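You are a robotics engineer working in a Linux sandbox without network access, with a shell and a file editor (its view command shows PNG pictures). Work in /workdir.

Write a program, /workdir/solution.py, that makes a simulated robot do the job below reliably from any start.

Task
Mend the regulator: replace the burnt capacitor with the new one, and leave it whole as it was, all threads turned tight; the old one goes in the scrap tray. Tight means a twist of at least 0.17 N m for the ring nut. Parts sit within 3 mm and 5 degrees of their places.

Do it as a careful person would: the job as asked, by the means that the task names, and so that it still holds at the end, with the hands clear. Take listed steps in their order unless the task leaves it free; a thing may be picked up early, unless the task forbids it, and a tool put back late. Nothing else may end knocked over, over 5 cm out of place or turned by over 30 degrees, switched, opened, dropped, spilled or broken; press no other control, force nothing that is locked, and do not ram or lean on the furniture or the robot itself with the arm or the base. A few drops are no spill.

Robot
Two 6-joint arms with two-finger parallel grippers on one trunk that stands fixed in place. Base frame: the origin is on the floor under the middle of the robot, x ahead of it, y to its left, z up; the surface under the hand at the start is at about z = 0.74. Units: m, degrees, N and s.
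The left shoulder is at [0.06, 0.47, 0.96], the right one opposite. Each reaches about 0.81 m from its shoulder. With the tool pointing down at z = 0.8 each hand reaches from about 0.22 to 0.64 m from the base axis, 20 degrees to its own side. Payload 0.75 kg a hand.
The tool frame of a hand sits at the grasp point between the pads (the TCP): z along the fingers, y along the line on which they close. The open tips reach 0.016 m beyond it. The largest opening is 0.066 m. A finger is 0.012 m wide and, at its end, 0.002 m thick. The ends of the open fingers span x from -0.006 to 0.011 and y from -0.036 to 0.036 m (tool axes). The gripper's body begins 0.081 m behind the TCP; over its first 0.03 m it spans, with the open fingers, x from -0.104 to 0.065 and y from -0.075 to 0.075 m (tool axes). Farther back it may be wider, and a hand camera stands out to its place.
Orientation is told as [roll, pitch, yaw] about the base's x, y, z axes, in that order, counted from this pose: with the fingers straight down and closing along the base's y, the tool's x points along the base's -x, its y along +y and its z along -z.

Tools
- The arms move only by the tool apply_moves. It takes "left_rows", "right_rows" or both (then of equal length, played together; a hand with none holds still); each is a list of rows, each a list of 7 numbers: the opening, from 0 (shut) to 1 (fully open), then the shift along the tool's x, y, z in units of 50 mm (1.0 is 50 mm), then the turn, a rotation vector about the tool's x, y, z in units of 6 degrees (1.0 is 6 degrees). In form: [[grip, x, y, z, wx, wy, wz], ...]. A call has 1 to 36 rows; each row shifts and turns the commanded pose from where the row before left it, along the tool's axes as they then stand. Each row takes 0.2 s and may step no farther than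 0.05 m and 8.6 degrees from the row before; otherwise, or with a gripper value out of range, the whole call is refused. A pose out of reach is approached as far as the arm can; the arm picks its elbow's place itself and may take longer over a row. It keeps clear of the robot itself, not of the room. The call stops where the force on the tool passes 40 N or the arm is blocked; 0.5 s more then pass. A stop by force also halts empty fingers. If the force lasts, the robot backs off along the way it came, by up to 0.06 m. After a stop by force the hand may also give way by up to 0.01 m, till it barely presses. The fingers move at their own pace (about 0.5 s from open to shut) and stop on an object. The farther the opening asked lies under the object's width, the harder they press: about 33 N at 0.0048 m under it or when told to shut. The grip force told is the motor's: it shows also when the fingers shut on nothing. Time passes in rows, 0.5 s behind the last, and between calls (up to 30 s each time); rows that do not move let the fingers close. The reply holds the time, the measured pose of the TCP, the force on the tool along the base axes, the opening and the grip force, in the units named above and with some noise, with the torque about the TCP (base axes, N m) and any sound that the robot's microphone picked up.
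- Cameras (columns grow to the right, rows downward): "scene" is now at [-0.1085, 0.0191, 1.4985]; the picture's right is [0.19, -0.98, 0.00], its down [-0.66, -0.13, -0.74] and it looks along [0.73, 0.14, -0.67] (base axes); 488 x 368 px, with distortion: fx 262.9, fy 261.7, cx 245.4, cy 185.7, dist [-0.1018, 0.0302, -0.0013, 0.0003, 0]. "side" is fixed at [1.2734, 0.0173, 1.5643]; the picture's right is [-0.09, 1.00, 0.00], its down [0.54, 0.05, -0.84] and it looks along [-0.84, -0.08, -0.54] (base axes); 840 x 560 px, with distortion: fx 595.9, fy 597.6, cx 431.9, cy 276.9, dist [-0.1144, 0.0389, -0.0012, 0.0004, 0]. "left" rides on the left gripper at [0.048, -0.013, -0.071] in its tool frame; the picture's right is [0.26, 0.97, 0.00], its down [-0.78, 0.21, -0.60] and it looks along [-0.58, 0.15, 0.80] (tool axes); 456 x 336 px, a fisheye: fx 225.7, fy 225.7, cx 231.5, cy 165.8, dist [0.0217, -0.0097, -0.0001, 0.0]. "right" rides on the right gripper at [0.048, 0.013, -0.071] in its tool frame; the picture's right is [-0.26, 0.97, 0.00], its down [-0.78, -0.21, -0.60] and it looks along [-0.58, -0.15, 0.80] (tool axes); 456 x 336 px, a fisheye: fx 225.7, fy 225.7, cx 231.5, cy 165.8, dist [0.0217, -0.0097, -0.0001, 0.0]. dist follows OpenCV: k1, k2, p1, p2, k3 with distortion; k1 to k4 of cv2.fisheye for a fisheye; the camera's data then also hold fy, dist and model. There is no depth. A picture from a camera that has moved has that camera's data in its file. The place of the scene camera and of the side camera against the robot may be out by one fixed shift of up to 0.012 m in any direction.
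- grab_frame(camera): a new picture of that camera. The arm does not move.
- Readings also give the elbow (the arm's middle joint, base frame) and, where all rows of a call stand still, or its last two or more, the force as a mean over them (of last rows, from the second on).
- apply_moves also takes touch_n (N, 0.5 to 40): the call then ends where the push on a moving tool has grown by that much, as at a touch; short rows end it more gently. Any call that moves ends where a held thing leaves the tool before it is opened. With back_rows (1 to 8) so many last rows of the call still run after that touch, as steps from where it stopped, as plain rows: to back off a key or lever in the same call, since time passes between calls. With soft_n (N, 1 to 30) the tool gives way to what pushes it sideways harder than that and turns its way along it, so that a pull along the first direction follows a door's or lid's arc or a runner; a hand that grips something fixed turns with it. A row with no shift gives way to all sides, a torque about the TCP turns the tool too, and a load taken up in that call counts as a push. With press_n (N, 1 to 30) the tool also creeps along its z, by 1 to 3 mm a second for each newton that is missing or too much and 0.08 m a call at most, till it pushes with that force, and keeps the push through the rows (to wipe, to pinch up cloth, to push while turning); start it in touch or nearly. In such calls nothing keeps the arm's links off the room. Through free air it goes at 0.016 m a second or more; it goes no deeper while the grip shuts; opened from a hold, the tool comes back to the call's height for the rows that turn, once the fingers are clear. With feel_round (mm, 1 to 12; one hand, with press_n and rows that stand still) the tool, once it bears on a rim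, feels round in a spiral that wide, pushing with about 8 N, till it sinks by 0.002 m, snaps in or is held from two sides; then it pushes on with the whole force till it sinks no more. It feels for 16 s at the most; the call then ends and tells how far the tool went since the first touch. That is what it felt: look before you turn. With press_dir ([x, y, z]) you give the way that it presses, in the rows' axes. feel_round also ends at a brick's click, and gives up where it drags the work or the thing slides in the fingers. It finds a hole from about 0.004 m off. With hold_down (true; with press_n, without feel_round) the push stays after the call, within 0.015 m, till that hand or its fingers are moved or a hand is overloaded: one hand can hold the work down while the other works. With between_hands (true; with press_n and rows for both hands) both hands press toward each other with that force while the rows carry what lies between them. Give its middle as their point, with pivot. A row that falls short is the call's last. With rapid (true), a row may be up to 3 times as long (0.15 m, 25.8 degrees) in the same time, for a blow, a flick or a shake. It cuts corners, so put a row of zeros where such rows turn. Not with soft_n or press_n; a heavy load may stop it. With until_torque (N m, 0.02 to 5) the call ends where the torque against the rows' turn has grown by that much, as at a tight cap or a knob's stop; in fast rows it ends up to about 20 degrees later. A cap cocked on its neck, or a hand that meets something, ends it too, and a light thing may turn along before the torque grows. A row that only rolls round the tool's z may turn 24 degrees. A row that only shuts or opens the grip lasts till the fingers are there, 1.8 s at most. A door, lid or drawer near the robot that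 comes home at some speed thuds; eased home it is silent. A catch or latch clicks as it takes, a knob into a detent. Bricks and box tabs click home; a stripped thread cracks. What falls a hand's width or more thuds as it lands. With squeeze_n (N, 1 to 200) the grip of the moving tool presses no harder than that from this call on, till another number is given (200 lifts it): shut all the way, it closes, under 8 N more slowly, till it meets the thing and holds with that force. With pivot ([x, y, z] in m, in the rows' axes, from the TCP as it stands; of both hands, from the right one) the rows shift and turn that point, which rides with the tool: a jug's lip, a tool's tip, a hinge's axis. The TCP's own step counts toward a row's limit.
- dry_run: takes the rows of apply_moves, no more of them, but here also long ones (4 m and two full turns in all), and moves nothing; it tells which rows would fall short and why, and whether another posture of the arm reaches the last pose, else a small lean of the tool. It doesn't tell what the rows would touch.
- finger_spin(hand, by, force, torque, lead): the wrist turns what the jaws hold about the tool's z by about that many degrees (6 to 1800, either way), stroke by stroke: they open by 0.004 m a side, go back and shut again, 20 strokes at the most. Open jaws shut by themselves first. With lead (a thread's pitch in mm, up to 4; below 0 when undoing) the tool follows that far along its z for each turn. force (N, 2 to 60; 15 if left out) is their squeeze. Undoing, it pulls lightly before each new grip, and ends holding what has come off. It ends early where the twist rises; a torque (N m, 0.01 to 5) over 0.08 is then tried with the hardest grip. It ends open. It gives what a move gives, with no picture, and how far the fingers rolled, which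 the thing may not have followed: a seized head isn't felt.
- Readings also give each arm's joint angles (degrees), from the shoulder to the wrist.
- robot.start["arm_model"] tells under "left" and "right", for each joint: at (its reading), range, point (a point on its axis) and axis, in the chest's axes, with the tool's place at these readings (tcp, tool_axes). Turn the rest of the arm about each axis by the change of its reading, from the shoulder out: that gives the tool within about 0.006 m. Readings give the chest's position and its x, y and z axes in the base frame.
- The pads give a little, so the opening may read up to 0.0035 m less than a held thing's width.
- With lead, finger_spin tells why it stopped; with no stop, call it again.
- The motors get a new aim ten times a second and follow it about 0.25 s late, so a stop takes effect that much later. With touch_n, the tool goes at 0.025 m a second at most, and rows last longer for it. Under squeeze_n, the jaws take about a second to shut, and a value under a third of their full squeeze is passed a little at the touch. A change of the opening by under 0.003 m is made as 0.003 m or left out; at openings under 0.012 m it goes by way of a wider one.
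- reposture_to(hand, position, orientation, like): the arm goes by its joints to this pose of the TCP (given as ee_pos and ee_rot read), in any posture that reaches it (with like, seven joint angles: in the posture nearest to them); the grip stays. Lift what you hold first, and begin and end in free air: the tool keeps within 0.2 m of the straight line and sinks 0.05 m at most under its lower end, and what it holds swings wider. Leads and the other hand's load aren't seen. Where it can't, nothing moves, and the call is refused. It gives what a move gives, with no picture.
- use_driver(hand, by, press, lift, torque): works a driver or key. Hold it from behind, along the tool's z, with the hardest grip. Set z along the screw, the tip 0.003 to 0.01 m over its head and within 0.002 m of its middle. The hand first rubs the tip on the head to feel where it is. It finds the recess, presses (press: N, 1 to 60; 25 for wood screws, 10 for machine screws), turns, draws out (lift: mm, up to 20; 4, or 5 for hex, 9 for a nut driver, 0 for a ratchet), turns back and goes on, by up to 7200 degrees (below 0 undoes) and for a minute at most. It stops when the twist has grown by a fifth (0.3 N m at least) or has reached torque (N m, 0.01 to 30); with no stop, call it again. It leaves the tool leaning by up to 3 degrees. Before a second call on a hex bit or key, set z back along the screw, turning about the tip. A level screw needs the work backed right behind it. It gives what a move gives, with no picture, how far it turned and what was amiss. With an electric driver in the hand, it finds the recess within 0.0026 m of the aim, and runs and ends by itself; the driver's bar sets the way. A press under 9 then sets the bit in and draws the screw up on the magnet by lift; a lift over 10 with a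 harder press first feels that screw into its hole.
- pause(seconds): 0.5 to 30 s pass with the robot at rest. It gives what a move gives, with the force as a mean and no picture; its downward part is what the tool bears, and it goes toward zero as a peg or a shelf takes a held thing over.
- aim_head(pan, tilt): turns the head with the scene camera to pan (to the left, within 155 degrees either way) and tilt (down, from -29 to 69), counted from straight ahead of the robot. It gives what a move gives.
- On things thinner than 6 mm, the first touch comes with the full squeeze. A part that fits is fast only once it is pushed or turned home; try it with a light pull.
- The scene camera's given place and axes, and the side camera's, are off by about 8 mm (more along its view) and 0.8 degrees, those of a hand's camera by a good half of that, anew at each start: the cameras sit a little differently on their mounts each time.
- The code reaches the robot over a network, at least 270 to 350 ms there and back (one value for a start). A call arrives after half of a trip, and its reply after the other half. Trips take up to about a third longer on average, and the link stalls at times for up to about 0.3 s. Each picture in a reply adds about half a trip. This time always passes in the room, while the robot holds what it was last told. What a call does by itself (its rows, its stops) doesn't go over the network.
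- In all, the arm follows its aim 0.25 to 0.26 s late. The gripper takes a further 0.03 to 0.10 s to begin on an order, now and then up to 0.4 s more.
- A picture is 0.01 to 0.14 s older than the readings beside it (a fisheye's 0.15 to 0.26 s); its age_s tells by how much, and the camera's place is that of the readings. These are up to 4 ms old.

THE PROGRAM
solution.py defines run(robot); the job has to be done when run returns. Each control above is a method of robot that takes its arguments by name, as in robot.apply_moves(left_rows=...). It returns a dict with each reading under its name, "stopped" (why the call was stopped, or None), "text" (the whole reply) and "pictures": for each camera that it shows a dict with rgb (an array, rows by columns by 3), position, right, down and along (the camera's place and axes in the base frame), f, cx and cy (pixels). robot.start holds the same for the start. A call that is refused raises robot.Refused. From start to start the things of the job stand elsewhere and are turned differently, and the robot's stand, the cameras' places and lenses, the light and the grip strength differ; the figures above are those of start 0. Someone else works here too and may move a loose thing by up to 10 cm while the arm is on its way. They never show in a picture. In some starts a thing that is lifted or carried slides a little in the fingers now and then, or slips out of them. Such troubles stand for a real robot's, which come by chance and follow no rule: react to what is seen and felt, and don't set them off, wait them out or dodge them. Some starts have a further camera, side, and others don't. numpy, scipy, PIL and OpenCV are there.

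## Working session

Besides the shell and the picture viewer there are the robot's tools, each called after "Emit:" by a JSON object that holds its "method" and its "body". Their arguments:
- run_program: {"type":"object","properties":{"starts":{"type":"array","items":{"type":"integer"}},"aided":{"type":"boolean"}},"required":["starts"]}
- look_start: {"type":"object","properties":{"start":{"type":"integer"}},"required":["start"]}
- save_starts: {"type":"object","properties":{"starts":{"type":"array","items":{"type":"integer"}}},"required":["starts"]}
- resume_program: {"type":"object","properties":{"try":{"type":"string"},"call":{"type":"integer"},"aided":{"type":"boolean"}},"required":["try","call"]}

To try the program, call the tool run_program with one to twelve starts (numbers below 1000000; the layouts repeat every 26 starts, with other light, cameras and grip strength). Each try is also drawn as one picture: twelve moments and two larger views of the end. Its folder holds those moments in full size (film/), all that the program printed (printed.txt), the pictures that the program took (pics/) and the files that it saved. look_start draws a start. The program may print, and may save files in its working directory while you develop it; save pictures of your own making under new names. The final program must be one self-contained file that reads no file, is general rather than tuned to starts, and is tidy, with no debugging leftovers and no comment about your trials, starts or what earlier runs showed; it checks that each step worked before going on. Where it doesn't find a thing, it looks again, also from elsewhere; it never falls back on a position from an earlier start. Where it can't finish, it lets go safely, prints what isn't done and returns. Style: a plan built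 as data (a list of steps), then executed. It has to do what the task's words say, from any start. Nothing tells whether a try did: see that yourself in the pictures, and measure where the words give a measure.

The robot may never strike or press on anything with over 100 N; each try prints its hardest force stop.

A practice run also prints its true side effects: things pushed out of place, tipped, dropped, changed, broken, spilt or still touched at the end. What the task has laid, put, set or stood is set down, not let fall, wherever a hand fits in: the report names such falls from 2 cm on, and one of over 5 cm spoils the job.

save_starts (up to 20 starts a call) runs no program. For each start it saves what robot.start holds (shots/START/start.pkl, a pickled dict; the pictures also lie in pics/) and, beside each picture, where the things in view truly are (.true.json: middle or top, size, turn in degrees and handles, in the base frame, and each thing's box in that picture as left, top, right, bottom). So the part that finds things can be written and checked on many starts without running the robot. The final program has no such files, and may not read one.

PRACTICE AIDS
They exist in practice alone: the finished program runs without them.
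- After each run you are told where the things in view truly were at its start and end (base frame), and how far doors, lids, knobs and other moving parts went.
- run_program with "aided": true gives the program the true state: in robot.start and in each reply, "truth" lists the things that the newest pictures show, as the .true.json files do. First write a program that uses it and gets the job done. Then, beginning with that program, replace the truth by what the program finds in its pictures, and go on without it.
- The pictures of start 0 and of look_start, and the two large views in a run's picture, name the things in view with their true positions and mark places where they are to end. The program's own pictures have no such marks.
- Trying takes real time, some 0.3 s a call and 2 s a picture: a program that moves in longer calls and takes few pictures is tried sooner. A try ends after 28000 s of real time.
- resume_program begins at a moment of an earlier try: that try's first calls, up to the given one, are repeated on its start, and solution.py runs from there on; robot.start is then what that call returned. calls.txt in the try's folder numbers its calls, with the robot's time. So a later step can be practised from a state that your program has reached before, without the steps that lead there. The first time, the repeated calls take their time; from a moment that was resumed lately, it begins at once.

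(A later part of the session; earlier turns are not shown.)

```bash
cd /workdir; cat dev/j1.py
```

```text
# ---------------------------------------------------------------- the job

TIP = 16 * MM
PITCH, THREAD, TIGHT = 1.5, 9.0, 0.17
STROKE = (-12, 130)  # yaws of the hand against the regulator; farther round, its motor would meet the other hand
LANDING = {'new capacitor': 5, 'cover': 20, 'nut': 9, 'knob': 9}
LIFTS = {'knob': (28, 0.002), 'nut': (24, 0.004), 'cover': (62, 0.006), 'burnt capacitor': (28, 0.002), 'new capacitor': (28, 0.002)}
PUSHES = {'new capacitor': (2, 6, 11, 16, 22), 'cover': (2, 3, 5), 'nut': (2,), 'knob': (2, 6, 11, 16, 22)}
SPOTS = {'regulator': (0.315, -0.02), 'knob': (0.295, -0.145), 'nut': (0.295, -0.2), 'cover': (0.295, -0.3),
         'left': (0.43, 0.16), 'right': (0.43, -0.16)}
PARKED = {'left': standing(0.30, 0.38, 0.98, 45) @ DOWN, 'right': standing(0.30, -0.32, 0.98, -45) @ DOWN}
SIDES = ('right', 'left')
SIDESTEPS = (0.0, 1.3, -1.3)


def grasp(height, yaw=0.0, tilt=0.0, x=0.0, pad=1.0):
    """A pose of the tool in a thing's axes: the point of the finger tips at pad (mm along the tool's x) lies
    at x and height (mm), and the tool leans back by tilt, with its camera on top."""
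    return shift(x * MM, 0, height * MM) @ turn('z', yaw) @ turn('y', tilt) @ DOWN @ shift(-pad * MM, 0, -TIP)


def by_its_sides(height):
    return [(side, grasp(height, yaw, tilt, 3)) for tilt in (10, 25) for side in SIDES[::-1] for yaw in (180, 0)]


# The ways to take each thing, as (hand, grasp), the best first.
GRASPS = {
    'regulator': by_its_sides(18), 'open regulator': by_its_sides(4),
    'knob': [('right', grasp(3.5, yaw, 15, pad=2)) for yaw in (0, 45, 90)],
    'nut': [('right', grasp(2, yaw)) for yaw in range(0, 360, 45)],
    'cover': [('right', grasp(15, yaw)) for yaw in (0, 180)],
    'capacitor': [(side, grasp(22, yaw, tilt, pad=4)) for tilt in (35, 42) for side in SIDES for yaw in (0, 180)],
    'lying capacitor': [(side, inv(LYING) @ grasp(4, yaw, tilt, pad=3)) for tilt in (0, 30) for side in SIDES for yaw in (0, 180)],
}
# Where the left hand pins the regulator down while a part is worked on, and from where it watches the cover go on.
HOLDS = {'knob': grasp(42, 180, 48, 2, -1), 'nut': grasp(42, 180, 48, -48, -1), 'capacitor': grasp(14, 180, 48, -45, -1)}
WATCH = grasp(60, 180, 55, -95, -1)


def kind(thing):
    return thing.name.split()[-1]


class Trouble(Exception):
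    """A step didn't work out."""


class Job:
    """The steps of the job. Each starts from what is known, so that it can be run again after some trouble."""

    def __init__(self, robot):
        self.link = Link(robot)
        self.left, self.right = self.link.hands
        self.bench = Bench(self.link)
        self.regulator = self.bench['regulator']
        self.home = self.workplace = self.lost = None
        self.misses = 0

    # ---- moving

    def other(self, hand):
        return self.left if hand is self.right else self.right

    def fits(self, hand, thing):
        return -4.5 * MM < hand.width - thing.size[1] < 2 * MM

    def check(self, hand, stopped=None):
        """Makes sure that a move wasn't stopped and that what was held still is."""
        thing = self.bench.held(hand)
        if thing and stopped:
            self.link.call('pause', seconds=0.5)
        if thing and not self.fits(hand, thing):
            self.bench.drop(thing, thing.pose)
            self.lost = hand, thing
            raise Trouble(f'the {thing.name} slipped out of the fingers')
        if stopped:
            raise Trouble(f'the {hand.side} hand was stopped: {stopped}')

    def headroom(self, pose, points, margin, but=None):
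        """How far some points of a tool at a pose stay above all that is within a margin of them."""
        points = apply(pose, points)
        return (points[:, 2] - self.bench.heights(points, margin, but)).min()

    def travel(self, hand, pose, mm=None, **options):
        """Goes to a pose over the top of whatever stands on the way, and there corrects to within mm."""
        here, held, way = hand.pose, self.bench.held(hand), []
        if np.linalg.norm(pose[:2, 3] - here[:2, 3]) > 0.025 or gap(here, pose)[1] > 20:
            way = [here, hand.halfway(pose), pose]
            points = np.vstack([gripper_points(OPENING), *([apply(inv(here), held.hull)] if held else [])])
            track = [here] + line(way[0], way[1], 0.02) + line(way[1], way[2], 0.02)
            z = max(p[2, 3] - self.headroom(p, points, 0.035) for p in track) + (0.022 if held else 0.015)
            way = [shift(z=max(0, z - p[2, 3])) @ p for p in way]
        self.check(hand, hand.move(*way, pose, **options))
        if mm and gap(hand.pose, pose)[0] > mm * MM:
            self.check(hand, hand.settle(pose, mm, **options))

    def rise(self, hand, mm, step=0.01):
        self.check(hand, hand.move(up(hand.pose, mm), step=step))

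    def park(self, hand):
        if not self.bench.held(hand) and gap(hand.pose, PARKED[hand.side])[0] > 0.03:
            self.rise(hand, 25)
            self.travel(hand, PARKED[hand.side], grip=1.0)

    # ---- looking

    def sight(self, hand, thing, where, views):
        """Looks at a thing from poses behind and above where() (both in mm), and makes sure that it is still there."""
        was = thing.pose
        if not hand.grip and not self.bench.held(hand):
            self.rise(hand, 22)
        for back, height in views:
            self.travel(hand, up(where() @ shift(z=-back * MM), height), grip=None if self.bench.held(hand) else 1.0)
            if not self.bench.look(hand, thing):
                self.lost = hand, thing
                raise Trouble(f'the {thing.name} is not where it was')
            dist, angle = gap(was, thing.pose)
            if dist > 0.035 or angle > 15:
                raise Trouble(f'the {thing.name} has been moved')

    def locate(self, hand, thing):
        """Looks for a lost thing: on its own seat, if it was lost there, then all around from several sides."""
        bench, pose, grip = self.bench, thing.pose, None if self.bench.held(hand) else 1.0
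        seat = self.regulator.pose @ SEATS.get(thing.name, shift(1.0))
        if np.linalg.norm(seat[:2, 3] - pose[:2, 3]) < 0.02:
            self.travel(hand, up(seat @ grasp(0, 0 if hand is self.right else 180, 15), 75), grip=grip)
            enough = SEEN if thing.host else SURE
            bench.seat(thing)
            if bench.inspect(hand, thing) > enough:
                return
            bench.drop(thing, pose)
        ray = (pose[:3, 3] - hand.arm.shoulder)[:2]
        for back, side, height in ((0.03, 0, 0.13), (0.12, 0.07, 0.17), (0.12, -0.07, 0.17), (-0.06, 0, 0.17)):
            view = standing(*hand.arm.shoulder[:2], TABLE_TOP + height, np.degrees(np.arctan2(ray[1], ray[0])))
            view = view @ shift(min(np.linalg.norm(ray) - back, 0.52), side) @ DOWN
            if gap(view, self.other(hand).pose)[0] < 0.28:
                self.park(self.other(hand))
            self.travel(hand, view, grip=grip)
            if bench.look(hand, thing, 0.2):
                return
        raise Trouble(f'the {thing.name} was not found')

    # ---- taking and leaving

    def spots(self, thing, wish):
        """Free and level places for a thing that is turned as the regulator is, the nearest to a wish first."""
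        ground = np.mgrid[-1:1:5j, -1:1:5j, 0:1].reshape(3, -1).T * thing.size / 2
        for move in sorted(np.mgrid[-3:4, -8:9].reshape(2, -1).T * 0.01, key=np.linalg.norm):
            pose = standing(*(wish + move), self.bench.level(np.r_[wish + move, 0]), -90)
            points = apply(pose, ground)
            if (self.bench.heights(points, 0.018, thing) < pose[2, 3] + MM).all() and (self.bench.level(points) == pose[2, 3]).all():
                yield pose

    def spot(self, thing):
        pose = next(self.spots(thing, SPOTS[thing.name]), None)
        if pose is None:
            raise Trouble(f'there is no room for the {thing.name}')
        return pose

    def choose(self, thing, pose, grasps, goals):
        """The least strain with which a free hand can take a thing from a pose to one of some goals, that hand and its grasp."""
        options = [(np.inf, None, None)]
        for side, grip in grasps:
            hand = getattr(self, side)
            if not self.bench.held(hand) and (pose @ grip)[2, 2] < -0.5:
                cramped = self.headroom(pose @ grip, gripper_points(thing.size[1] + 18 * MM), 0.004, thing) < 0
                strain = max(0.96, hand.strain(pose @ grip), min(hand.strain(goal @ grip) for goal in goals))
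                options.append((strain + 0.5 * cramped, hand, grip))
        return min(options, key=lambda option: option[0])

    def reach(self, hand, thing, grip):
        """Brings the open fingers round a thing."""
        where = lambda: thing.pose @ grip
        top = (thing.hull[:, 2].max() - apply(where(), [0, 0, TIP])[2]) / MM
        self.sight(hand, thing.root, where, ((40, top + 15), (0, max(top, 15) + 8)))
        opening = min(1.0, (thing.size[1] + 18 * MM) / OPENING)
        if opening == 1.0:
            self.travel(hand, up(where(), top + 6), 1.2)
        self.travel(hand, where(), 1.2, step=0.01, grip=opening)

    def shut_on(self, hand, thing):
        hand.fingers(0)
        if not self.fits(hand, thing):
            self.lost = (hand, thing) if thing.host else None
            raise Trouble(f'the fingers missed the {thing.name}')

    def grab(self, hand, thing):
        self.shut_on(hand, thing)
        thing.put(thing.pose, hand)
        thing.seat[1, 3] = 0.0

    def take(self, thing, grasps, goals):
        """Picks up a loose thing so that it can be brought to one of some goals."""
        strain, hand, grip = self.choose(thing, thing.pose, grasps, goals)
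        if strain > 1.1:
            self.lost = self.right if thing.pose[1, 3] < 0 else self.left, thing
            raise Trouble(f'no hand can take the {thing.name} where it lies')
        if gap(thing.pose, self.other(hand).pose)[0] < 0.26:
            self.park(self.other(hand))
        self.reach(hand, thing, grip)
        if thing is self.regulator and self.home is None:
            self.home = hand, hand.q, inv(hand.arm.forward(hand.q + hand.skew)) @ thing.pose
        self.grab(hand, thing)
        self.rise(hand, 18, step=0.005)

    def easiest(self, thing, goals):
        return min(goals, key=lambda goal: thing.host.strain(goal @ inv(thing.seat)))

    def release(self, hand, mm=30):
        hand.ease()
        hand.fingers(hand.width + 0.014)
        self.rise(hand, mm)

    def set_down(self, thing, goal, mm=2.5):
        """Lowers a held thing till it rests at the pose goal(), and lets go."""
        hand = thing.host
        self.travel(hand, up(goal() @ inv(thing.seat), 25))
        self.bench.look(hand, self.bench['board'], 0)
        pose = goal()
        where = pose @ inv(thing.seat)
        self.travel(hand, up(where, 10), mm)
        self.check(hand, hand.move(up(where, -3), step=0.004))
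        if abs(thing.pose[2, 3] - pose[2, 3]) > 0.008:
            raise Trouble(f'the {thing.name} did not come down where it should')
        self.bench.place(thing, slid(pose, thing.pose), 2, 2)
        self.release(hand)

    def steady(self, hold):
        """The left hand pins the regulator to the table with the tips of its shut fingers."""
        hand, where = self.left, lambda: self.regulator.pose @ hold
        if gap(hand.pose, where())[0] > 0.007:
            self.sight(hand, self.regulator, where, ((0, 45),))
            self.travel(hand, up(where(), 15), grip=0.0)
            self.travel(hand, up(where(), 5), 1.5, step=0.005)
        self.check(hand, hand.move(where(), push=-10 * UP))

    # ---- the nut

    def nut_pose(self, yaw):
        return self.bench['nut'].pose @ grasp(2, yaw)

    def grip_nut(self, yaw, look):
        """Takes a new grip on the nut, with the hand at a yaw against the regulator.
        The camera sees the regulator well only from the far end of a stroke."""
        hand, was = self.right, self.regulator.pose
        now = wrap(yaw_of(inv(was) @ hand.pose @ DOWN) - 60) + 60
        if not hand.grip:
            hand.ease()
            hand.fingers(0.037)
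        seen = not (look and now > 100 > yaw) or self.bench.look(hand, self.regulator, 0.02)
        if abs(now - yaw) > 8:
            self.check(hand, hand.roll(now - yaw))
        if look and yaw > 100:
            seen = self.bench.look(hand, self.regulator, 0.02)
        if not seen or gap(was, self.regulator.pose)[1] > 8:
            raise Trouble('the regulator did not stay in place')
        self.check(hand, hand.settle(self.nut_pose(yaw), 1.5))
        self.shut_on(hand, self.bench['nut'])

    def wind(self, degrees):
        """Notes that the nut was turned up its thread. Gives its height above its seat (mm)."""
        nut = self.bench['nut']
        height = np.clip((nut.seat - SEATS['nut'])[2, 3] / MM + degrees / 360 * PITCH, 0, THREAD)
        self.bench.seat(nut, height)
        return height

    def unscrew(self):
        hand, (near, far) = self.right, STROKE
        for stroke in range(int((THREAD - self.wind(0)) / PITCH * 360 / (far - near)) + 3):
            self.grip_nut(near, stroke % 4 == 1)
            self.check(hand, hand.roll(near - far))
            self.wind(far - near)
        self.grip_nut(0, False)

    def screw(self):
        """Runs the nut down stroke by stroke, then tightens it."""
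        hand, (near, far), idle, margin = self.right, STROKE, [0.05], 0.04
        for stroke in range(24):
            snug = hand.roll(far - near, 20 if self.wind(0) > 1.2 else 8, until_torque=0.08)
            height = self.wind(wrap(yaw_of(inv(self.regulator.pose) @ hand.pose @ DOWN) - 60) + 60 - far)
            if not snug:
                idle.append(hand.torque[2])
            self.grip_nut(far, stroke % 2 == 0 or snug)
            if snug:
                self.steady(HOLDS['nut'])
                twist = self.tighten() - np.clip(np.mean(idle), 0.02, 0.08)
                if twist > TIGHT + margin:
                    if height > 2.5:
                        self.release(hand)
                        self.detach(self.bench['nut'])
                        raise Trouble('the nut has jammed on its way down')
                    return self.wind(-720)
                margin = min(margin, 0.0 if twist > TIGHT / 2 else 0.04)
                self.wind(-60)
                self.grip_nut(far, True)
        raise Trouble('the nut does not come tight')

    def tighten(self):
        """Turns on in small steps till the torque is well above what is asked, or the fingers slip. Gives that torque."""
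        hand, torques = self.right, []
        for _ in range(10):
            self.check(hand, hand.roll(6))
            if not self.fits(hand, self.bench['nut']):
                return 0.0
            torques.append(hand.torque[2])
            if len(torques) > 3 and np.mean(torques[-4:]) > TIGHT + 0.13:
                break
        return np.mean(torques[-4:])

    # ---- getting hold of the parts

    def detach(self, part):
        """Takes a part off the regulator, with the right hand."""
        hand = self.right
        if kind(part) in HOLDS:
            self.steady(HOLDS[kind(part)])
        else:
            self.park(self.left)
        self.reach(hand, part, GRASPS[kind(part)][0][1])
        if part.name == 'nut':
            self.unscrew()
        self.grab(hand, part)
        low = hand.pose
        self.rise(hand, *LIFTS[part.name])
        if not self.bench.look(hand, self.regulator, 0) and part.name == 'nut':
            hand.move(low, step=0.004)
            self.bench.seat(part, THREAD - PITCH)
            raise Trouble('the nut has not come free')

    def beds(self, part, wish, suits):
        """A few free poses near a wish for a capacitor to lie in, of those that suit."""
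        poses = (spot @ turn('z', yaw) @ LYING for spot in itertools.islice(self.spots(part, wish), 0, None, 9) for yaw in range(0, 360, 30))
        poses = list(itertools.islice(filter(suits, poses), 6))
        if not poses:
            raise Trouble(f'there is no room for the {part.name}')
        return poses

    def turn_about(self, part, goals):
        """Lays a capacitor that has fallen over so that a hand can take it by its top end."""
        beds = self.beds(part, part.pose[:2, 3], lambda pose: self.choose(part, pose, GRASPS['capacitor'], goals)[0] < 1)
        self.take(part, GRASPS['lying capacitor'], beds)
        self.set_down(part, lambda: self.easiest(part, beds))

    def lay_aside(self, thing):
        """Sets a held thing down on a free place; a capacitor, which can't stand, on its side."""
        hand = thing.host
        if kind(thing) != 'capacitor':
            return self.set_down(thing, lambda: self.spot(thing))
        if (LYING @ inv(thing.seat))[2, 2] > 0:
            thing.seat = thing.seat @ turn('z', 180)
        beds = self.beds(thing, np.array(SPOTS[hand.side]), lambda pose: hand.strain(pose @ inv(thing.seat)) < 1)
        thing.rest = LYING
        self.set_down(thing, lambda: self.easiest(thing, beds))

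    def seats(self, part):
        """The poses in which a part sits rightly on the regulator."""
        yaws = {'capacitor': (0, 180), 'nut': range(0, 360, 45)}.get(kind(part), (0,))
        return [self.regulator.pose @ SEATS[part.name] @ turn('z', yaw) for yaw in yaws]

    def in_tray(self, part):
        """Poses in which a part rests on the tray's floor."""
        middle = self.bench['tray'].pose[:3, 3] + 4 * MM * UP
        return [standing(*middle - 0.015 * unit((middle - hand.arm.shoulder) * [1, 1, 0]), yaw) @ part.rest
                for hand in self.link.hands for yaw in range(-180, 180, 10)]

    # ---- the steps

    def survey(self):
        """Finds the things with the head's camera."""
        bench, names = self.bench, ('board', 'regulator', 'tray', 'new capacitor')
        for hand in (self.right, self.left):
            self.park(hand)
        for pan, tilt in ((12, 50), (0, 44), (25, 56)):
            self.link.call('aim_head', pan=pan, tilt=tilt)
            pic, board = bench.picture(None), bench['board']
            for thing in (bench[name] for name in names):
                if thing.seat is None and (thing is board or board.seat is not None):
                    middle, level = (np.array([0.55, 0.1]), TABLE_TOP) if thing is board else (board.pose[:2, 3], BOARD_TOP)
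                    score, pose, rest = bench.search(pic, pic.told, thing, middle, 0.33, None, [level])
                    if score > SURE:
                        bench.place(thing, pose, 6, 3)
                        thing.rest = rest
            missing = [name for name in names if bench[name].seat is None]
            if not missing:
                return bench.doubt(bench.loose(), on_surface(13, 0.01))
        raise Trouble('not found: ' + ', '.join(missing))

    def carry(self, goal, mm):
        thing = self.regulator
        if thing.host is None:
            whole = self.bench['knob'].host is thing
            self.take(thing, GRASPS['regulator' if whole else 'open regulator'], [goal()])
        self.set_down(thing, goal, mm)

    def bring(self):
        """Stands the regulator on the table, where both hands can work on it."""
        thing = self.regulator
        if self.workplace is None or thing.host or (np.array(gap(thing.pose, self.workplace)) > (0.03, 12)).any():
            self.carry(lambda: self.spot(thing), 2.5)
            self.workplace = thing.pose

    def remove(self, name):
        """Takes a part off and lays it aside, or in the tray if it is the burnt one."""
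        part, burnt = self.bench[name], name == 'burnt capacitor'
        goals = lambda: self.in_tray(part) if burnt else [self.spot(part)]
        if part.host is self.regulator:
            self.bring()
            self.detach(part)
        elif part.host is None:
            self.take(part, GRASPS['lying capacitor' if burnt else name], goals())
        if burnt:
            self.sight(part.host, self.bench['tray'], lambda: self.easiest(part, goals()) @ inv(part.seat), ((0, 60),))
        self.set_down(part, lambda: self.easiest(part, goals()))
        if burnt:
            part.seat = None

    def refit(self, name):
        """Puts a part in its place on the regulator. If it doesn't go home, it is tried a little to either side, then taken anew."""
        part, bench = self.bench[name], self.bench
        self.bring()
        if self.misses == len(SIDESTEPS):
            self.misses = 0
            if part.host in self.link.hands:
                self.lay_aside(part)
        if part.host is self.regulator:
            if name == 'nut':
                return
            self.detach(part)
        elif part.host is None:
            if kind(part) == 'capacitor' and self.choose(part, part.pose, GRASPS['capacitor'], self.seats(part))[0] > 1:
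                self.turn_about(part, self.seats(part))
            self.take(part, GRASPS[kind(part)], self.seats(part))
        hand = part.host
        yaw = yaw_of(inv(self.regulator.pose) @ self.easiest(part, self.seats(part)))
        where = lambda: self.regulator.pose @ SEATS[name] @ shift(SIDESTEPS[self.misses] * MM) @ turn('z', yaw) @ inv(part.seat)
        landing = LANDING[name]
        if name == 'cover':
            self.sight(self.left, self.regulator, lambda: self.regulator.pose @ WATCH, ((0, 0),))
            for height in (45, 30):
                self.travel(hand, up(where(), height), 2.0)
                bench.look(self.left, self.regulator, 0)
        elif name == 'nut':
            self.steady(HOLDS['nut'])
            yaw = STROKE[1] - yaw_of(inv(part.seat) @ DOWN)
            self.sight(hand, self.regulator, where, ((0, landing + 45), (0, landing + 18)))
        else:
            self.park(self.other(hand))
            self.sight(hand, self.regulator, where, ((0, landing + 45), (0, landing + 15)))
        if name == 'nut':
            self.travel(hand, up(where(), 25), 1.2)
        self.travel(hand, up(where(), landing + 5), 0.8, step=0.003)
        if not self.press(hand, part, where):
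            self.misses += 1
            raise Trouble(f'the {name} does not go home')
        self.misses = 0
        bench.seat(part, THREAD * (name == 'nut'))
        if name != 'nut':
            self.release(hand, 45)
            self.approve(hand, part)

    def fasten(self):
        """Screws the nut down tight."""
        hand, nut = self.right, self.bench['nut']
        if nut.host is not self.regulator:
            self.refit('nut')
        elif hand.grip or not self.fits(hand, nut):
            self.bring()
            self.steady(HOLDS['nut'])
            self.reach(hand, nut, grasp(2, STROKE[1]))
            self.shut_on(hand, nut)
        self.screw()
        self.release(hand, 45)

    def press(self, hand, part, where):
        """Pushes a held part down onto its seat with rising force, till it snaps home or lies on it. Tells if it does."""
        depth = THREAD * MM * (part.name == 'nut')
        for force in PUSHES[part.name]:
            goal = where()
            goal[2, 3] = hand.pose[2, 3] + np.clip(goal[2, 3] + depth - hand.pose[2, 3], -0.009, 0)
            self.check(hand, hand.move(goal, step=0.002, push=-force * UP))
            if 'snap' in self.link.heard:
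                return True
            if force > 10 and hand.pose[2, 3] - where()[2, 3] > 0.0038:
                return False
        if part.name == 'cover':
            self.bench.look(self.left, self.regulator, 0)
        return hand.pose[2, 3] - where()[2, 3] - depth < {'cover': 0.003, 'nut': 0.008}.get(part.name, -1)

    def approve(self, hand, part):
        """Makes sure by a picture that a part sits in its place."""
        score = self.bench.inspect(hand, part)
        d = between(SEATS[part.name], part.seat)
        if score > SURE and (part.name == 'knob' and abs(d[5]) > np.radians(3.5) or part.name == 'cover' and d[2] > 0.004):
            raise Trouble(f'the {part.name} sits awry')
        self.bench.seat(part)

    def replace(self):
        """Puts the regulator back where it was. That place is kept as the joint angles with which it was first taken."""
        if self.regulator.host is None:
            self.park(self.right)
        hand, q, seat = self.home
        self.carry(lambda: slid(standing(0, 0, BOARD_TOP, -90), hand.arm.forward(q + hand.skew) @ seat), 1.0)

    def withdraw(self):
        for hand in self.link.hands:
            self.park(hand)

    # ---- trouble

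    def recover(self):
        """Lifts the hands clear of the work, and finds again what was lost."""
        for hand in (self.right, self.left):
            if not hand.grip and hand.width > 0.005 and not self.bench.held(hand):
                self.release(hand)
            elif self.headroom(hand.pose, gripper_points(hand.width), 0.01) < 0.01:
                self.rise(hand, 30)
        if self.lost:
            self.locate(*self.lost)
            self.lost = None

    def attempt(self, step, *arguments, tries=10):
        """Runs a step till it has worked. Tells if it has."""
        for again in range(tries):
            try:
                if again:
                    self.recover()
                getattr(self, step)(*arguments)
                return True
            except (Trouble, self.link.robot.Refused) as trouble:
                print(f'{" ".join((step, *arguments))}: {trouble}')
        return False

    def let_go(self):
        """Sets down what is still held and takes the hands away."""
        for hand in self.link.hands:
            thing = self.bench.held(hand)
            if thing:
                self.lay_aside(thing)
        self.withdraw()


PLAN = [
    ('survey',), ('bring',),
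    ('remove', 'knob'), ('remove', 'nut'), ('remove', 'cover'), ('remove', 'burnt capacitor'),
    ('refit', 'new capacitor'), ('refit', 'cover'), ('refit', 'nut'), ('fasten',), ('refit', 'knob'),
    ('replace',), ('withdraw',),
]


def run(robot):
    job = Job(robot)
    for done, step in enumerate(PLAN):
        if not job.attempt(*step):
            job.lost = None
            job.attempt('let_go', tries=3)
            print('Not done: ' + ', '.join(' '.join(step) for step in PLAN[done:]))
            return
    print('The regulator is mended.')
```

```bash
cd /workdir; cat dev/g1.py dev/m1.py dev/w1.py
```

```text
import copy
import itertools

import cv2
import numpy as np
from scipy.ndimage import map_coordinates
from scipy.spatial.transform import Rotation

MM = 0.001
UP = np.array([0.0, 0.0, 1.0])


# ---------------------------------------------------------------- poses (4 x 4 matrices)

def frame(p=(0, 0, 0), R=np.eye(3)):
    T = np.eye(4)
    T[:3, :3], T[:3, 3] = R, p
    return T


def shift(x=0.0, y=0.0, z=0.0):
    return frame((x, y, z))


def turn(axis, degrees):
    return frame(R=Rotation.from_euler(axis, degrees, degrees=True).as_matrix())


def inv(T):
    return frame(-T[:3, :3].T @ T[:3, 3], T[:3, :3].T)


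def apply(T, points):
    return np.asarray(points) @ T[:3, :3].T + T[:3, 3]


def unit(v):
    return v / (np.linalg.norm(v, axis=-1, keepdims=True) + 1e-12)


def rotvec(R):
    return Rotation.from_matrix(R).as_rotvec()


def nudged(T, d):
    """T shifted by d[:3] and turned by d[3:] about its own origin, both in the outer axes."""
    return frame(T[:3, 3] + d[:3], Rotation.from_rotvec(d[3:]).as_matrix() @ T[:3, :3])


def between(A, B):
    """The nudge that takes A to B."""
    return np.r_[B[:3, 3] - A[:3, 3], rotvec(B[:3, :3] @ A[:3, :3].T)]


def gap(A, B):
    """Distance (m) and angle (degrees) between two poses."""
    d = between(A, B)
    return np.linalg.norm(d[:3]), np.degrees(np.linalg.norm(d[3:]))


def yaw_of(T):
    return np.degrees(np.arctan2(T[1, 0] - T[0, 1], T[0, 0] + T[1, 1]))


def tilt_of(T):
    return np.degrees(np.arccos(np.clip(T[2, 2], -1, 1)))


def standing(x, y, z, yaw):
    return shift(x, y, z) @ turn('z', yaw)


def wrap(degrees, period=360.0):
    return (degrees + period / 2) % period - period / 2


def nearest_rotation(M):
    u, _, vt = np.linalg.svd(np.asarray(M, float))
    return u @ vt


def spread(mm, degrees):
    """Standard deviations of a pose, as a nudge."""
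    return np.r_[np.broadcast_to(mm, 3) * MM, np.radians(np.broadcast_to(degrees, 3))]


def variance(*spreads):
    return np.diag(np.concatenate(spreads) ** 2)


def up(pose, mm):
    return shift(z=mm * MM) @ pose


def slid(A, B):
    """A, slid and turned on a level surface to lie as near to B as it can."""
    return nudged(A, between(A, B) * [1, 1, 0, 0, 0, 1])


DOWN = frame(R=np.diag([-1.0, 1.0, -1.0]))


# ---------------------------------------------------------------- arms

JOINTS = [0, 1, 3, 4, 5, 6]
WRIST, REACH = 0.2, 0.57
OPENING = 0.066
GIVE = np.radians([0.3, 0.32, 0.28, 0.4, 0.4, 0.0])
DRAG = np.radians([[-0.04, -1.07, -0.38, -0.04, -0.1, 0.0], [0.04, 0.59, 0.35, 0.04, 0.1, 0.0]])


class Arm:
    """The kinematics of one arm."""

    def __init__(self, start, side):
        model = start['arm_model'][side]
        chest = frame(start['chest position'], nearest_rotation(np.array(start['chest axes']).T))
        self.at, self.range = np.radians(model['at'])[JOINTS], np.radians(model['range'])[JOINTS]
        self.points = apply(chest, np.array(model['point'])[JOINTS])
        self.axes = unit(np.array(model['axis'])[JOINTS]) @ chest[:3, :3].T
        self.tool = chest @ frame(model['tcp'], nearest_rotation(np.array(model['tool_axes']).T))
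        self.shoulder = self.points[1]

    def chain(self, q):
        """The tool's pose and its Jacobian."""
        R, t, axes, points = np.eye(3), np.zeros(3), np.empty((6, 3)), np.empty((6, 3))
        for j in range(6):
            axes[j], points[j] = R @ self.axes[j], R @ self.points[j] + t
            R = R @ cv2.Rodrigues(self.axes[j] * (q[j] - self.at[j]))[0]
            t = points[j] - R @ self.points[j]
        T = frame(t, R) @ self.tool
        return T, np.vstack([np.cross(axes, T[:3, 3] - points).T, axes.T])

    def forward(self, q):
        return self.chain(q)[0]

    def solve(self, T, q):
        for _ in range(25):
            now, J = self.chain(q)
            miss = between(now, T)
            if abs(miss).max() < 2e-6:
                break
            step = np.linalg.solve(J.T @ J + 1e-5 * np.eye(6), J.T @ miss)
            q = q + step * min(1.0, 0.3 / abs(step).max())
        return q

    def stretch(self, T):
        """How far the wrist is from the shoulder with the tool at T."""
        return np.linalg.norm(apply(T, [0, 0, -WRIST]) - self.shoulder)


def line(A, B, step, degrees=5.5):
    """Poses on the straight way from A to B, without A."""
    dist, angle = gap(A, B)
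    n = max(1, int(np.ceil(max(dist / step, angle / degrees))))
    return [nudged(A, between(A, B) * (i + 1) / n) for i in range(n)]


class Hand:
    """Moves one hand to true poses, making up for the joints' friction and for the errors of their readings.
    skew holds those errors as all pictures so far tell them, offset as the last picture does."""

    def __init__(self, link, start, side):
        self.link, self.side, self.arm = link, side, Arm(start, side)
        self.offset, self.skew, self.looked = np.zeros(6), np.zeros(6), False
        self.drag, self.grip = DRAG.copy(), 1.0
        self.update(start)
        pic = Picture(start['pictures'][side])
        self.mount = fit_mount(pic, inv(self.read) @ pic.told, self.width)[0]

    def update(self, reply):
        value = lambda name: np.array(reply[f'{self.side}_{name}'], float)
        self.read = frame(value('ee_pos'), Rotation.from_euler('xyz', value('ee_rot'), degrees=True).as_matrix()) @ DOWN
        self.q = self.arm.solve(self.read, np.radians(value('joint angles'))[JOINTS])
        self.force, self.torque = value('wrist_force'), value('ft_torque')
        self.width, self.squeeze = float(value('width')), float(value('grasp_force'))

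    @property
    def pose(self):
        return self.arm.forward(self.q + self.offset)

    def posture(self, pose):
        """The joint angles for a pose, with the elbow up and the wrist bent down."""
        q = self.arm.solve(pose, np.radians([45, 35, 80, 0, 60, 0]))
        if q[4] < 0:
            q = self.arm.solve(pose, q * [1, 1, 1, 1, -1, 1] + [0, 0, 0, np.pi, 0, np.pi])
        return wrap(q - self.offset, 2 * np.pi)

    def strain(self, pose):
        """Above 1 where a pose is out of reach, too near the end of a joint's range or has the wrist nearly straight."""
        q = self.posture(pose)
        room = np.minimum(q - self.arm.range[:, 0], self.arm.range[:, 1] - q).min()
        return max(self.arm.stretch(pose) / REACH, 1.1 - room, 1.25 - q[4])

    def halfway(self, pose):
        """A pose between the present one and another, turned the way round that the wrist can follow."""
        return frame((self.pose[:3, 3] + pose[:3, 3]) / 2, self.arm.forward((self.q + self.posture(pose)) / 2 + self.offset)[:3, :3])

    def lead(self):
        """How far each joint's aim lies beyond the joint, judged by its motor's torque."""
        T, J = self.arm.chain(self.q)
        lever = J[:3, :3].T - np.cross(J[3:, :3].T, WRIST * T[:3, 2])
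        return -GIVE * np.r_[lever @ self.force, J[3:, 3:].T @ self.torque]

    def rows(self, path, grip, push):
        """Rows that take the hand along a path of true poses and end with a push, and each joint's last travel."""
        q, lead = self.q, self.lead()
        aims, travel = [self.arm.forward(q + lead)], np.zeros(6)
        for i, pose in enumerate(path):
            step = self.arm.solve(pose, q + self.offset) - self.offset - q
            travel = np.where(step * travel > 0, travel + step, step)
            lead = lead + (np.where(step > 0, self.drag[1], self.drag[0]) - lead) * np.minimum(0.85, abs(travel) / np.radians(0.15))
            if i == 0:
                aims += line(aims[-1], self.arm.forward(q + lead), 0.04)
            q = q + step
            aims += line(aims[-1], self.arm.forward(q + lead), 0.048, 8.0)
        if push is not None:
            strain = GIVE * (self.arm.chain(q)[1][:3].T @ push)
            lead = lead + (np.where(strain > 0, self.drag[1], self.drag[0]) - lead) * np.minimum(1, abs(strain) / np.radians(0.3))
            aims += line(aims[-1], self.arm.forward(q + lead + strain), 0.005)
        return steps(aims, grip), travel

    def send(self, rows, **options):
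        for i in range(0, len(rows), 36):
            reply = self.link.call('apply_moves', **{self.side + '_rows': rows[i:i + 36]}, **options)
            if reply['stopped']:
                break
        self.grip = rows[-1][0]
        return reply['stopped']

    def move(self, *poses, grip=None, step=0.03, push=None, **options):
        """Goes through the poses; tells why it was stopped, if it was."""
        path = [self.pose]
        for pose in poses:
            path += line(path[-1], pose, step)
        rows, travel = self.rows(path[1:], self.grip if grip is None else grip, push)
        stopped = self.send(rows + [row(rows[-1][0])] * 2, **options)
        if not stopped and not options and push is None:
            seen = np.clip(self.lead(), DRAG[0] - np.radians(0.5), DRAG[1] + np.radians(0.5))
            for k, moved in enumerate((travel < -np.radians(1), travel > np.radians(1))):
                self.drag[k, 1:3] += 0.5 * (moved * (seen - self.drag[k]))[1:3]
        return stopped

    def settle(self, pose, mm, **options):
        """Goes to a pose and corrects till the hand reads it, asking a little less each time."""
        for allowed in mm * np.linspace(1, 2.6, 9):
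            stopped = self.move(pose, **options)
            miss = between(self.pose, pose)
            if stopped or (np.linalg.norm(miss[:3] * [1, 1, 0.7]) < allowed * MM and gap(self.pose, pose)[1] < 0.6 * allowed):
                break
        return stopped

    def ease(self):
        """Takes the strain out of the joints, so that the hand doesn't jump when it lets go."""
        aim = self.arm.forward(self.q + self.lead())
        return self.send(steps([aim] + line(aim, self.arm.forward(self.q), 0.01), self.grip))

    def roll(self, degrees, pace=20, **options):
        """Rolls about the tool's own axis, clockwise as seen from the wrist, by at most pace degrees a row."""
        n = int(abs(degrees) / (pace + 0.1)) + 1
        return self.send([row(self.grip, spin=(0, 0, np.radians(degrees) / n))] * n, **options)

    def fingers(self, width, **options):
        return self.send([row(min(1.0, width / OPENING))], **options)


def row(grip, move=(0, 0, 0), spin=(0, 0, 0)):
    return [float(v) for v in (grip, *np.divide(move, 0.05), *np.degrees(spin) / 6)]


def steps(aims, grip):
    return [row(grip, s[:3, 3], rotvec(s[:3, :3])) for s in (inv(a) @ b for a, b in zip(aims, aims[1:]))]


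class Link:
    """Passes calls to the robot and their readings to the hands."""

    def __init__(self, robot):
        self.robot, self.heard = robot, ''
        self.hands = [Hand(self, robot.start, side) for side in ('left', 'right')]

    def call(self, name, **arguments):
        reply = getattr(self.robot, name)(**arguments)
        self.heard = ' '.join(line for line in reply['text'].splitlines() if line.startswith('heard'))
        for hand in self.hands:
            if hand.side + '_ee_pos' in reply:
                hand.update(reply)
        return reply


# ---------------------------------------------------------------- the things of the job

TABLE_TOP, BOARD_TOP = 0.74, 0.764
SHAFT, SOCKET = 30.0, -22.0
BELLY = 18.5 * MM
DIGITS = [(30, -21.5, 2.3, 'red ink'), (11.6, -10.7, 1.1, 'ink'), (11.1, 10.8, 2.3, 'ink'), (30, 21.5, 2.3, 'ink'), (48.6, 10.8, 2.2, 'ink')]


def walls(x, y, height, thick, floor, material, **options):
    """An open box."""
    return [Box(a, b, (0, height), material, **options) for a, b in (
        ((-x, x), (y - thick, y)), ((-x, x), (-y, thick - y)), ((x - thick, x), (-y, y)), ((-x, thick - x), (-y, y)))
    ] + [Box((-x, x), (-y, y), (0, floor), material, 0)]


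# Each thing's origin is the middle of its foot; x runs along the regulator, toward its knob.
SHAPES = {
    'table': [Box((-2000, 2000), (-2000, 2000), (-10, 0), 'table', 0)],
    'board': [Box((-300, 300), (-160, 160), (0, 24), 'board', 8, 'board edge')],
    'tray': [Box((-55, 55), (-44.3, 44.3), (0, 24), 'red', corner=10), Box((-30, 30), (-44.5, -44), (5, 20), 'white', 0)],
    'regulator': walls(60, 29, 11, 2.8, 2, 'slate') + [
        Box((-49, 49), (-25, 25), (2, 5), 'green'), Box((-34.9, -9.1), (-21.9, 21.9), (5, 16), 'white', 2),
        Box((-47.7, -38.5), (-12, 12), (5, 14), 'blue', 2), Drum(13, (5, 29.5), 'black', 2, SHAFT),
        Drum(9.5, (29, 38), 'black', 0, SHAFT), Drum(6.2, (38, 51), 'white', 1.5, SHAFT), Drum(2.9, (51, 62), 'white', 1.5, SHAFT)],
    'cover': [Box((-60.2, 60.2), (-29.2, 29.2), (0, 31), 'cream'), Drum(6.1, (31, 31.05), 'ink', 1.5, SHAFT)] + [
        Box((x - w, x + w), (y - 4.1, y + 4.1), (31, 31.05), ink, 2, corner=0.5) for x, y, w, ink in DIGITS],
    'nut': [Drum(12.2, (0, 8.7), 'polished brass', sides='brass'), Drum(6.35, (8.7, 8.8), 'hole', 1.0)],
    'knob': [Drum(14.5, (0, 14.7), 'gloss', sides='black'), Box((-0.95, 1.45), (-14, -3), (14.5, 15.2), 'white', 1.0)],
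    'burnt capacitor': [Box((-8.7, 8.7), (-17.6, 17.6), (6, 31), 'brown', 1.5)],
    'new capacitor': [Box((-9, 9), (-18, 18), (6, 31), 'gloss', 1.5)],
}
SIZES = {'board': (600, 320, 24), 'tray': (110, 90, 24), 'regulator': (120, 58, 62), 'cover': (120, 58, 31), 'nut': (25, 25, 9),
         'knob': (30, 30, 16), 'burnt capacitor': (18, 36, 31), 'new capacitor': (18, 36, 31)}
SEATS = {name: shift(x * MM, 0, z * MM) for name, x, z in (
    ('cover', 0, 11), ('nut', SHAFT, 42), ('knob', SHAFT, 53), ('burnt capacitor', SOCKET, 6), ('new capacitor', SOCKET, 6))}

# The ways in which a thing may rest on a surface, each with the swing of yaw that covers all its looks.
UPRIGHT, LYING = np.eye(4), shift(BELLY, 0, 9 * MM) @ turn('y', -90)
RESTS = {'board': [(UPRIGHT, 20)], 'tray': [(UPRIGHT, 90)], 'regulator': [(UPRIGHT, 180)], 'cover': [(UPRIGHT, 180)],
         'nut': [(UPRIGHT, 0)], 'knob': [(UPRIGHT, 180)], 'burnt capacitor': [(LYING, 90)],
         'new capacitor': [(up(UPRIGHT, 2), 90), (LYING, 90)]}


# The print on a capacitor's broad sides, a character to the millimetre. It tells which end of a lying capacitor is its top.
PRINT = """
..####....####.........#####..
...####...###.....#..#.###....
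....###...####....#..#####....
...###....#####...##.#######..
..###.......###...########....
..####.##.####....#######.....
...###.....###.....###........
..............................
..............................
..............................
.....##..###..####...##...#...
.....#######..####...##..##...
....########.##..#....##.##...
...#####.######..#....####....
...######..#######.....###....
....#########.####.....###....
.........###...##.......#.....
"""


def read_print(pic, camera, pose):
    """Seeks the print on a capacitor that lies near a pose, either way round. Gives its likeness and the capacitor's pose by it."""
    marks = np.pad([[c == '#' for c in text] for text in PRINT.split()], ((2, 1), (0, 0))).astype(np.float32)
    marks = cv2.GaussianBlur(cv2.resize(marks, None, fx=2, fy=2), (0, 0), 1.2)
    z, y = np.mgrid[19.75:-20:-0.5, -24.75:25:0.5]
    face, found = np.stack([9 + 0 * y, y, z], -1) * MM, []
    for yaw in np.add.outer((0, 180), range(-9, 10, 3)).flat:
        middle = pose @ shift(z=BELLY) @ turn('x', yaw)
        uv = pic.project(apply(inv(camera) @ middle, face))
        shade = features(pic.sample(uv))[..., 0]
        likeness = cv2.matchTemplate(shade, marks, cv2.TM_CCOEFF_NORMED)
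        v, u = np.unravel_index(likeness.argmax(), likeness.shape)
        found.append((likeness.max(), middle @ shift(0, (u - 20) * MM / 2, (20 - v) * MM / 2 - BELLY)))
    return max(found, key=lambda f: f[0])


def gripper_shapes(width):
    """A rough hull of a gripper in its tool's axes, to tell what it hides from the other hand's camera."""
    w = width / 2 / MM
    return [Box(x, (-y, y), z, 'unknown', 0) for x, y, z in (
        ((-8, 13), w + 8, (0, 18)), ((-15, 17), w + 16, (-20, 0)), ((-32, 27), w + 26, (-70, -20)),
        ((-32, 32), 78, (-120, -62)), ((-106, 67), 35, (-200, -78)))]


def gripper_points(width):
    """Points on the underside of a gripper (fingers, rail, motor and camera), in its tool's axes."""
    body = [np.mgrid[a:b:5j, -y:y:5j, z:z + 1].reshape(3, -1).T * MM for a, b, y, z in (
        (-30, 30, 75, -81), (-104, 65, 35, -81), (30, 66, 35, -62))]
    return np.vstack(finger_hulls(width) + body)


class Thing:
    """A rigid thing. Its seat is its pose on its host: the regulator, a hand, or the room (None)."""

    def __init__(self, name):
        self.name, self.shapes, self.size = name, SHAPES[name], np.array(SIZES.get(name, (0, 0, 0))) * MM
        self.host, self.seat, self.rest = None, None, UPRIGHT

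    @property
    def pose(self):
        return self.seat if self.host is None else self.host.pose @ self.seat

    @property
    def root(self):
        return self.host.root if isinstance(self.host, Thing) else self

    @property
    def hull(self):
        return apply(self.pose, corners(self.size * [-0.5, -0.5, 0], self.size * [0.5, 0.5, 1]))

    def covers(self, points, margin=0.0):
        """Which points lie over or under this thing."""
        pose = self.pose
        local = ((points - apply(pose, self.size * UP / 2)) * [1, 1, 0]) @ pose[:3, :3]
        return (abs(local) < np.maximum(self.size / 2 + margin, 1e-3)).all(-1)

    def put(self, pose, host=None):
        self.host, self.seat = host, pose if host is None else inv(host.pose) @ pose
```

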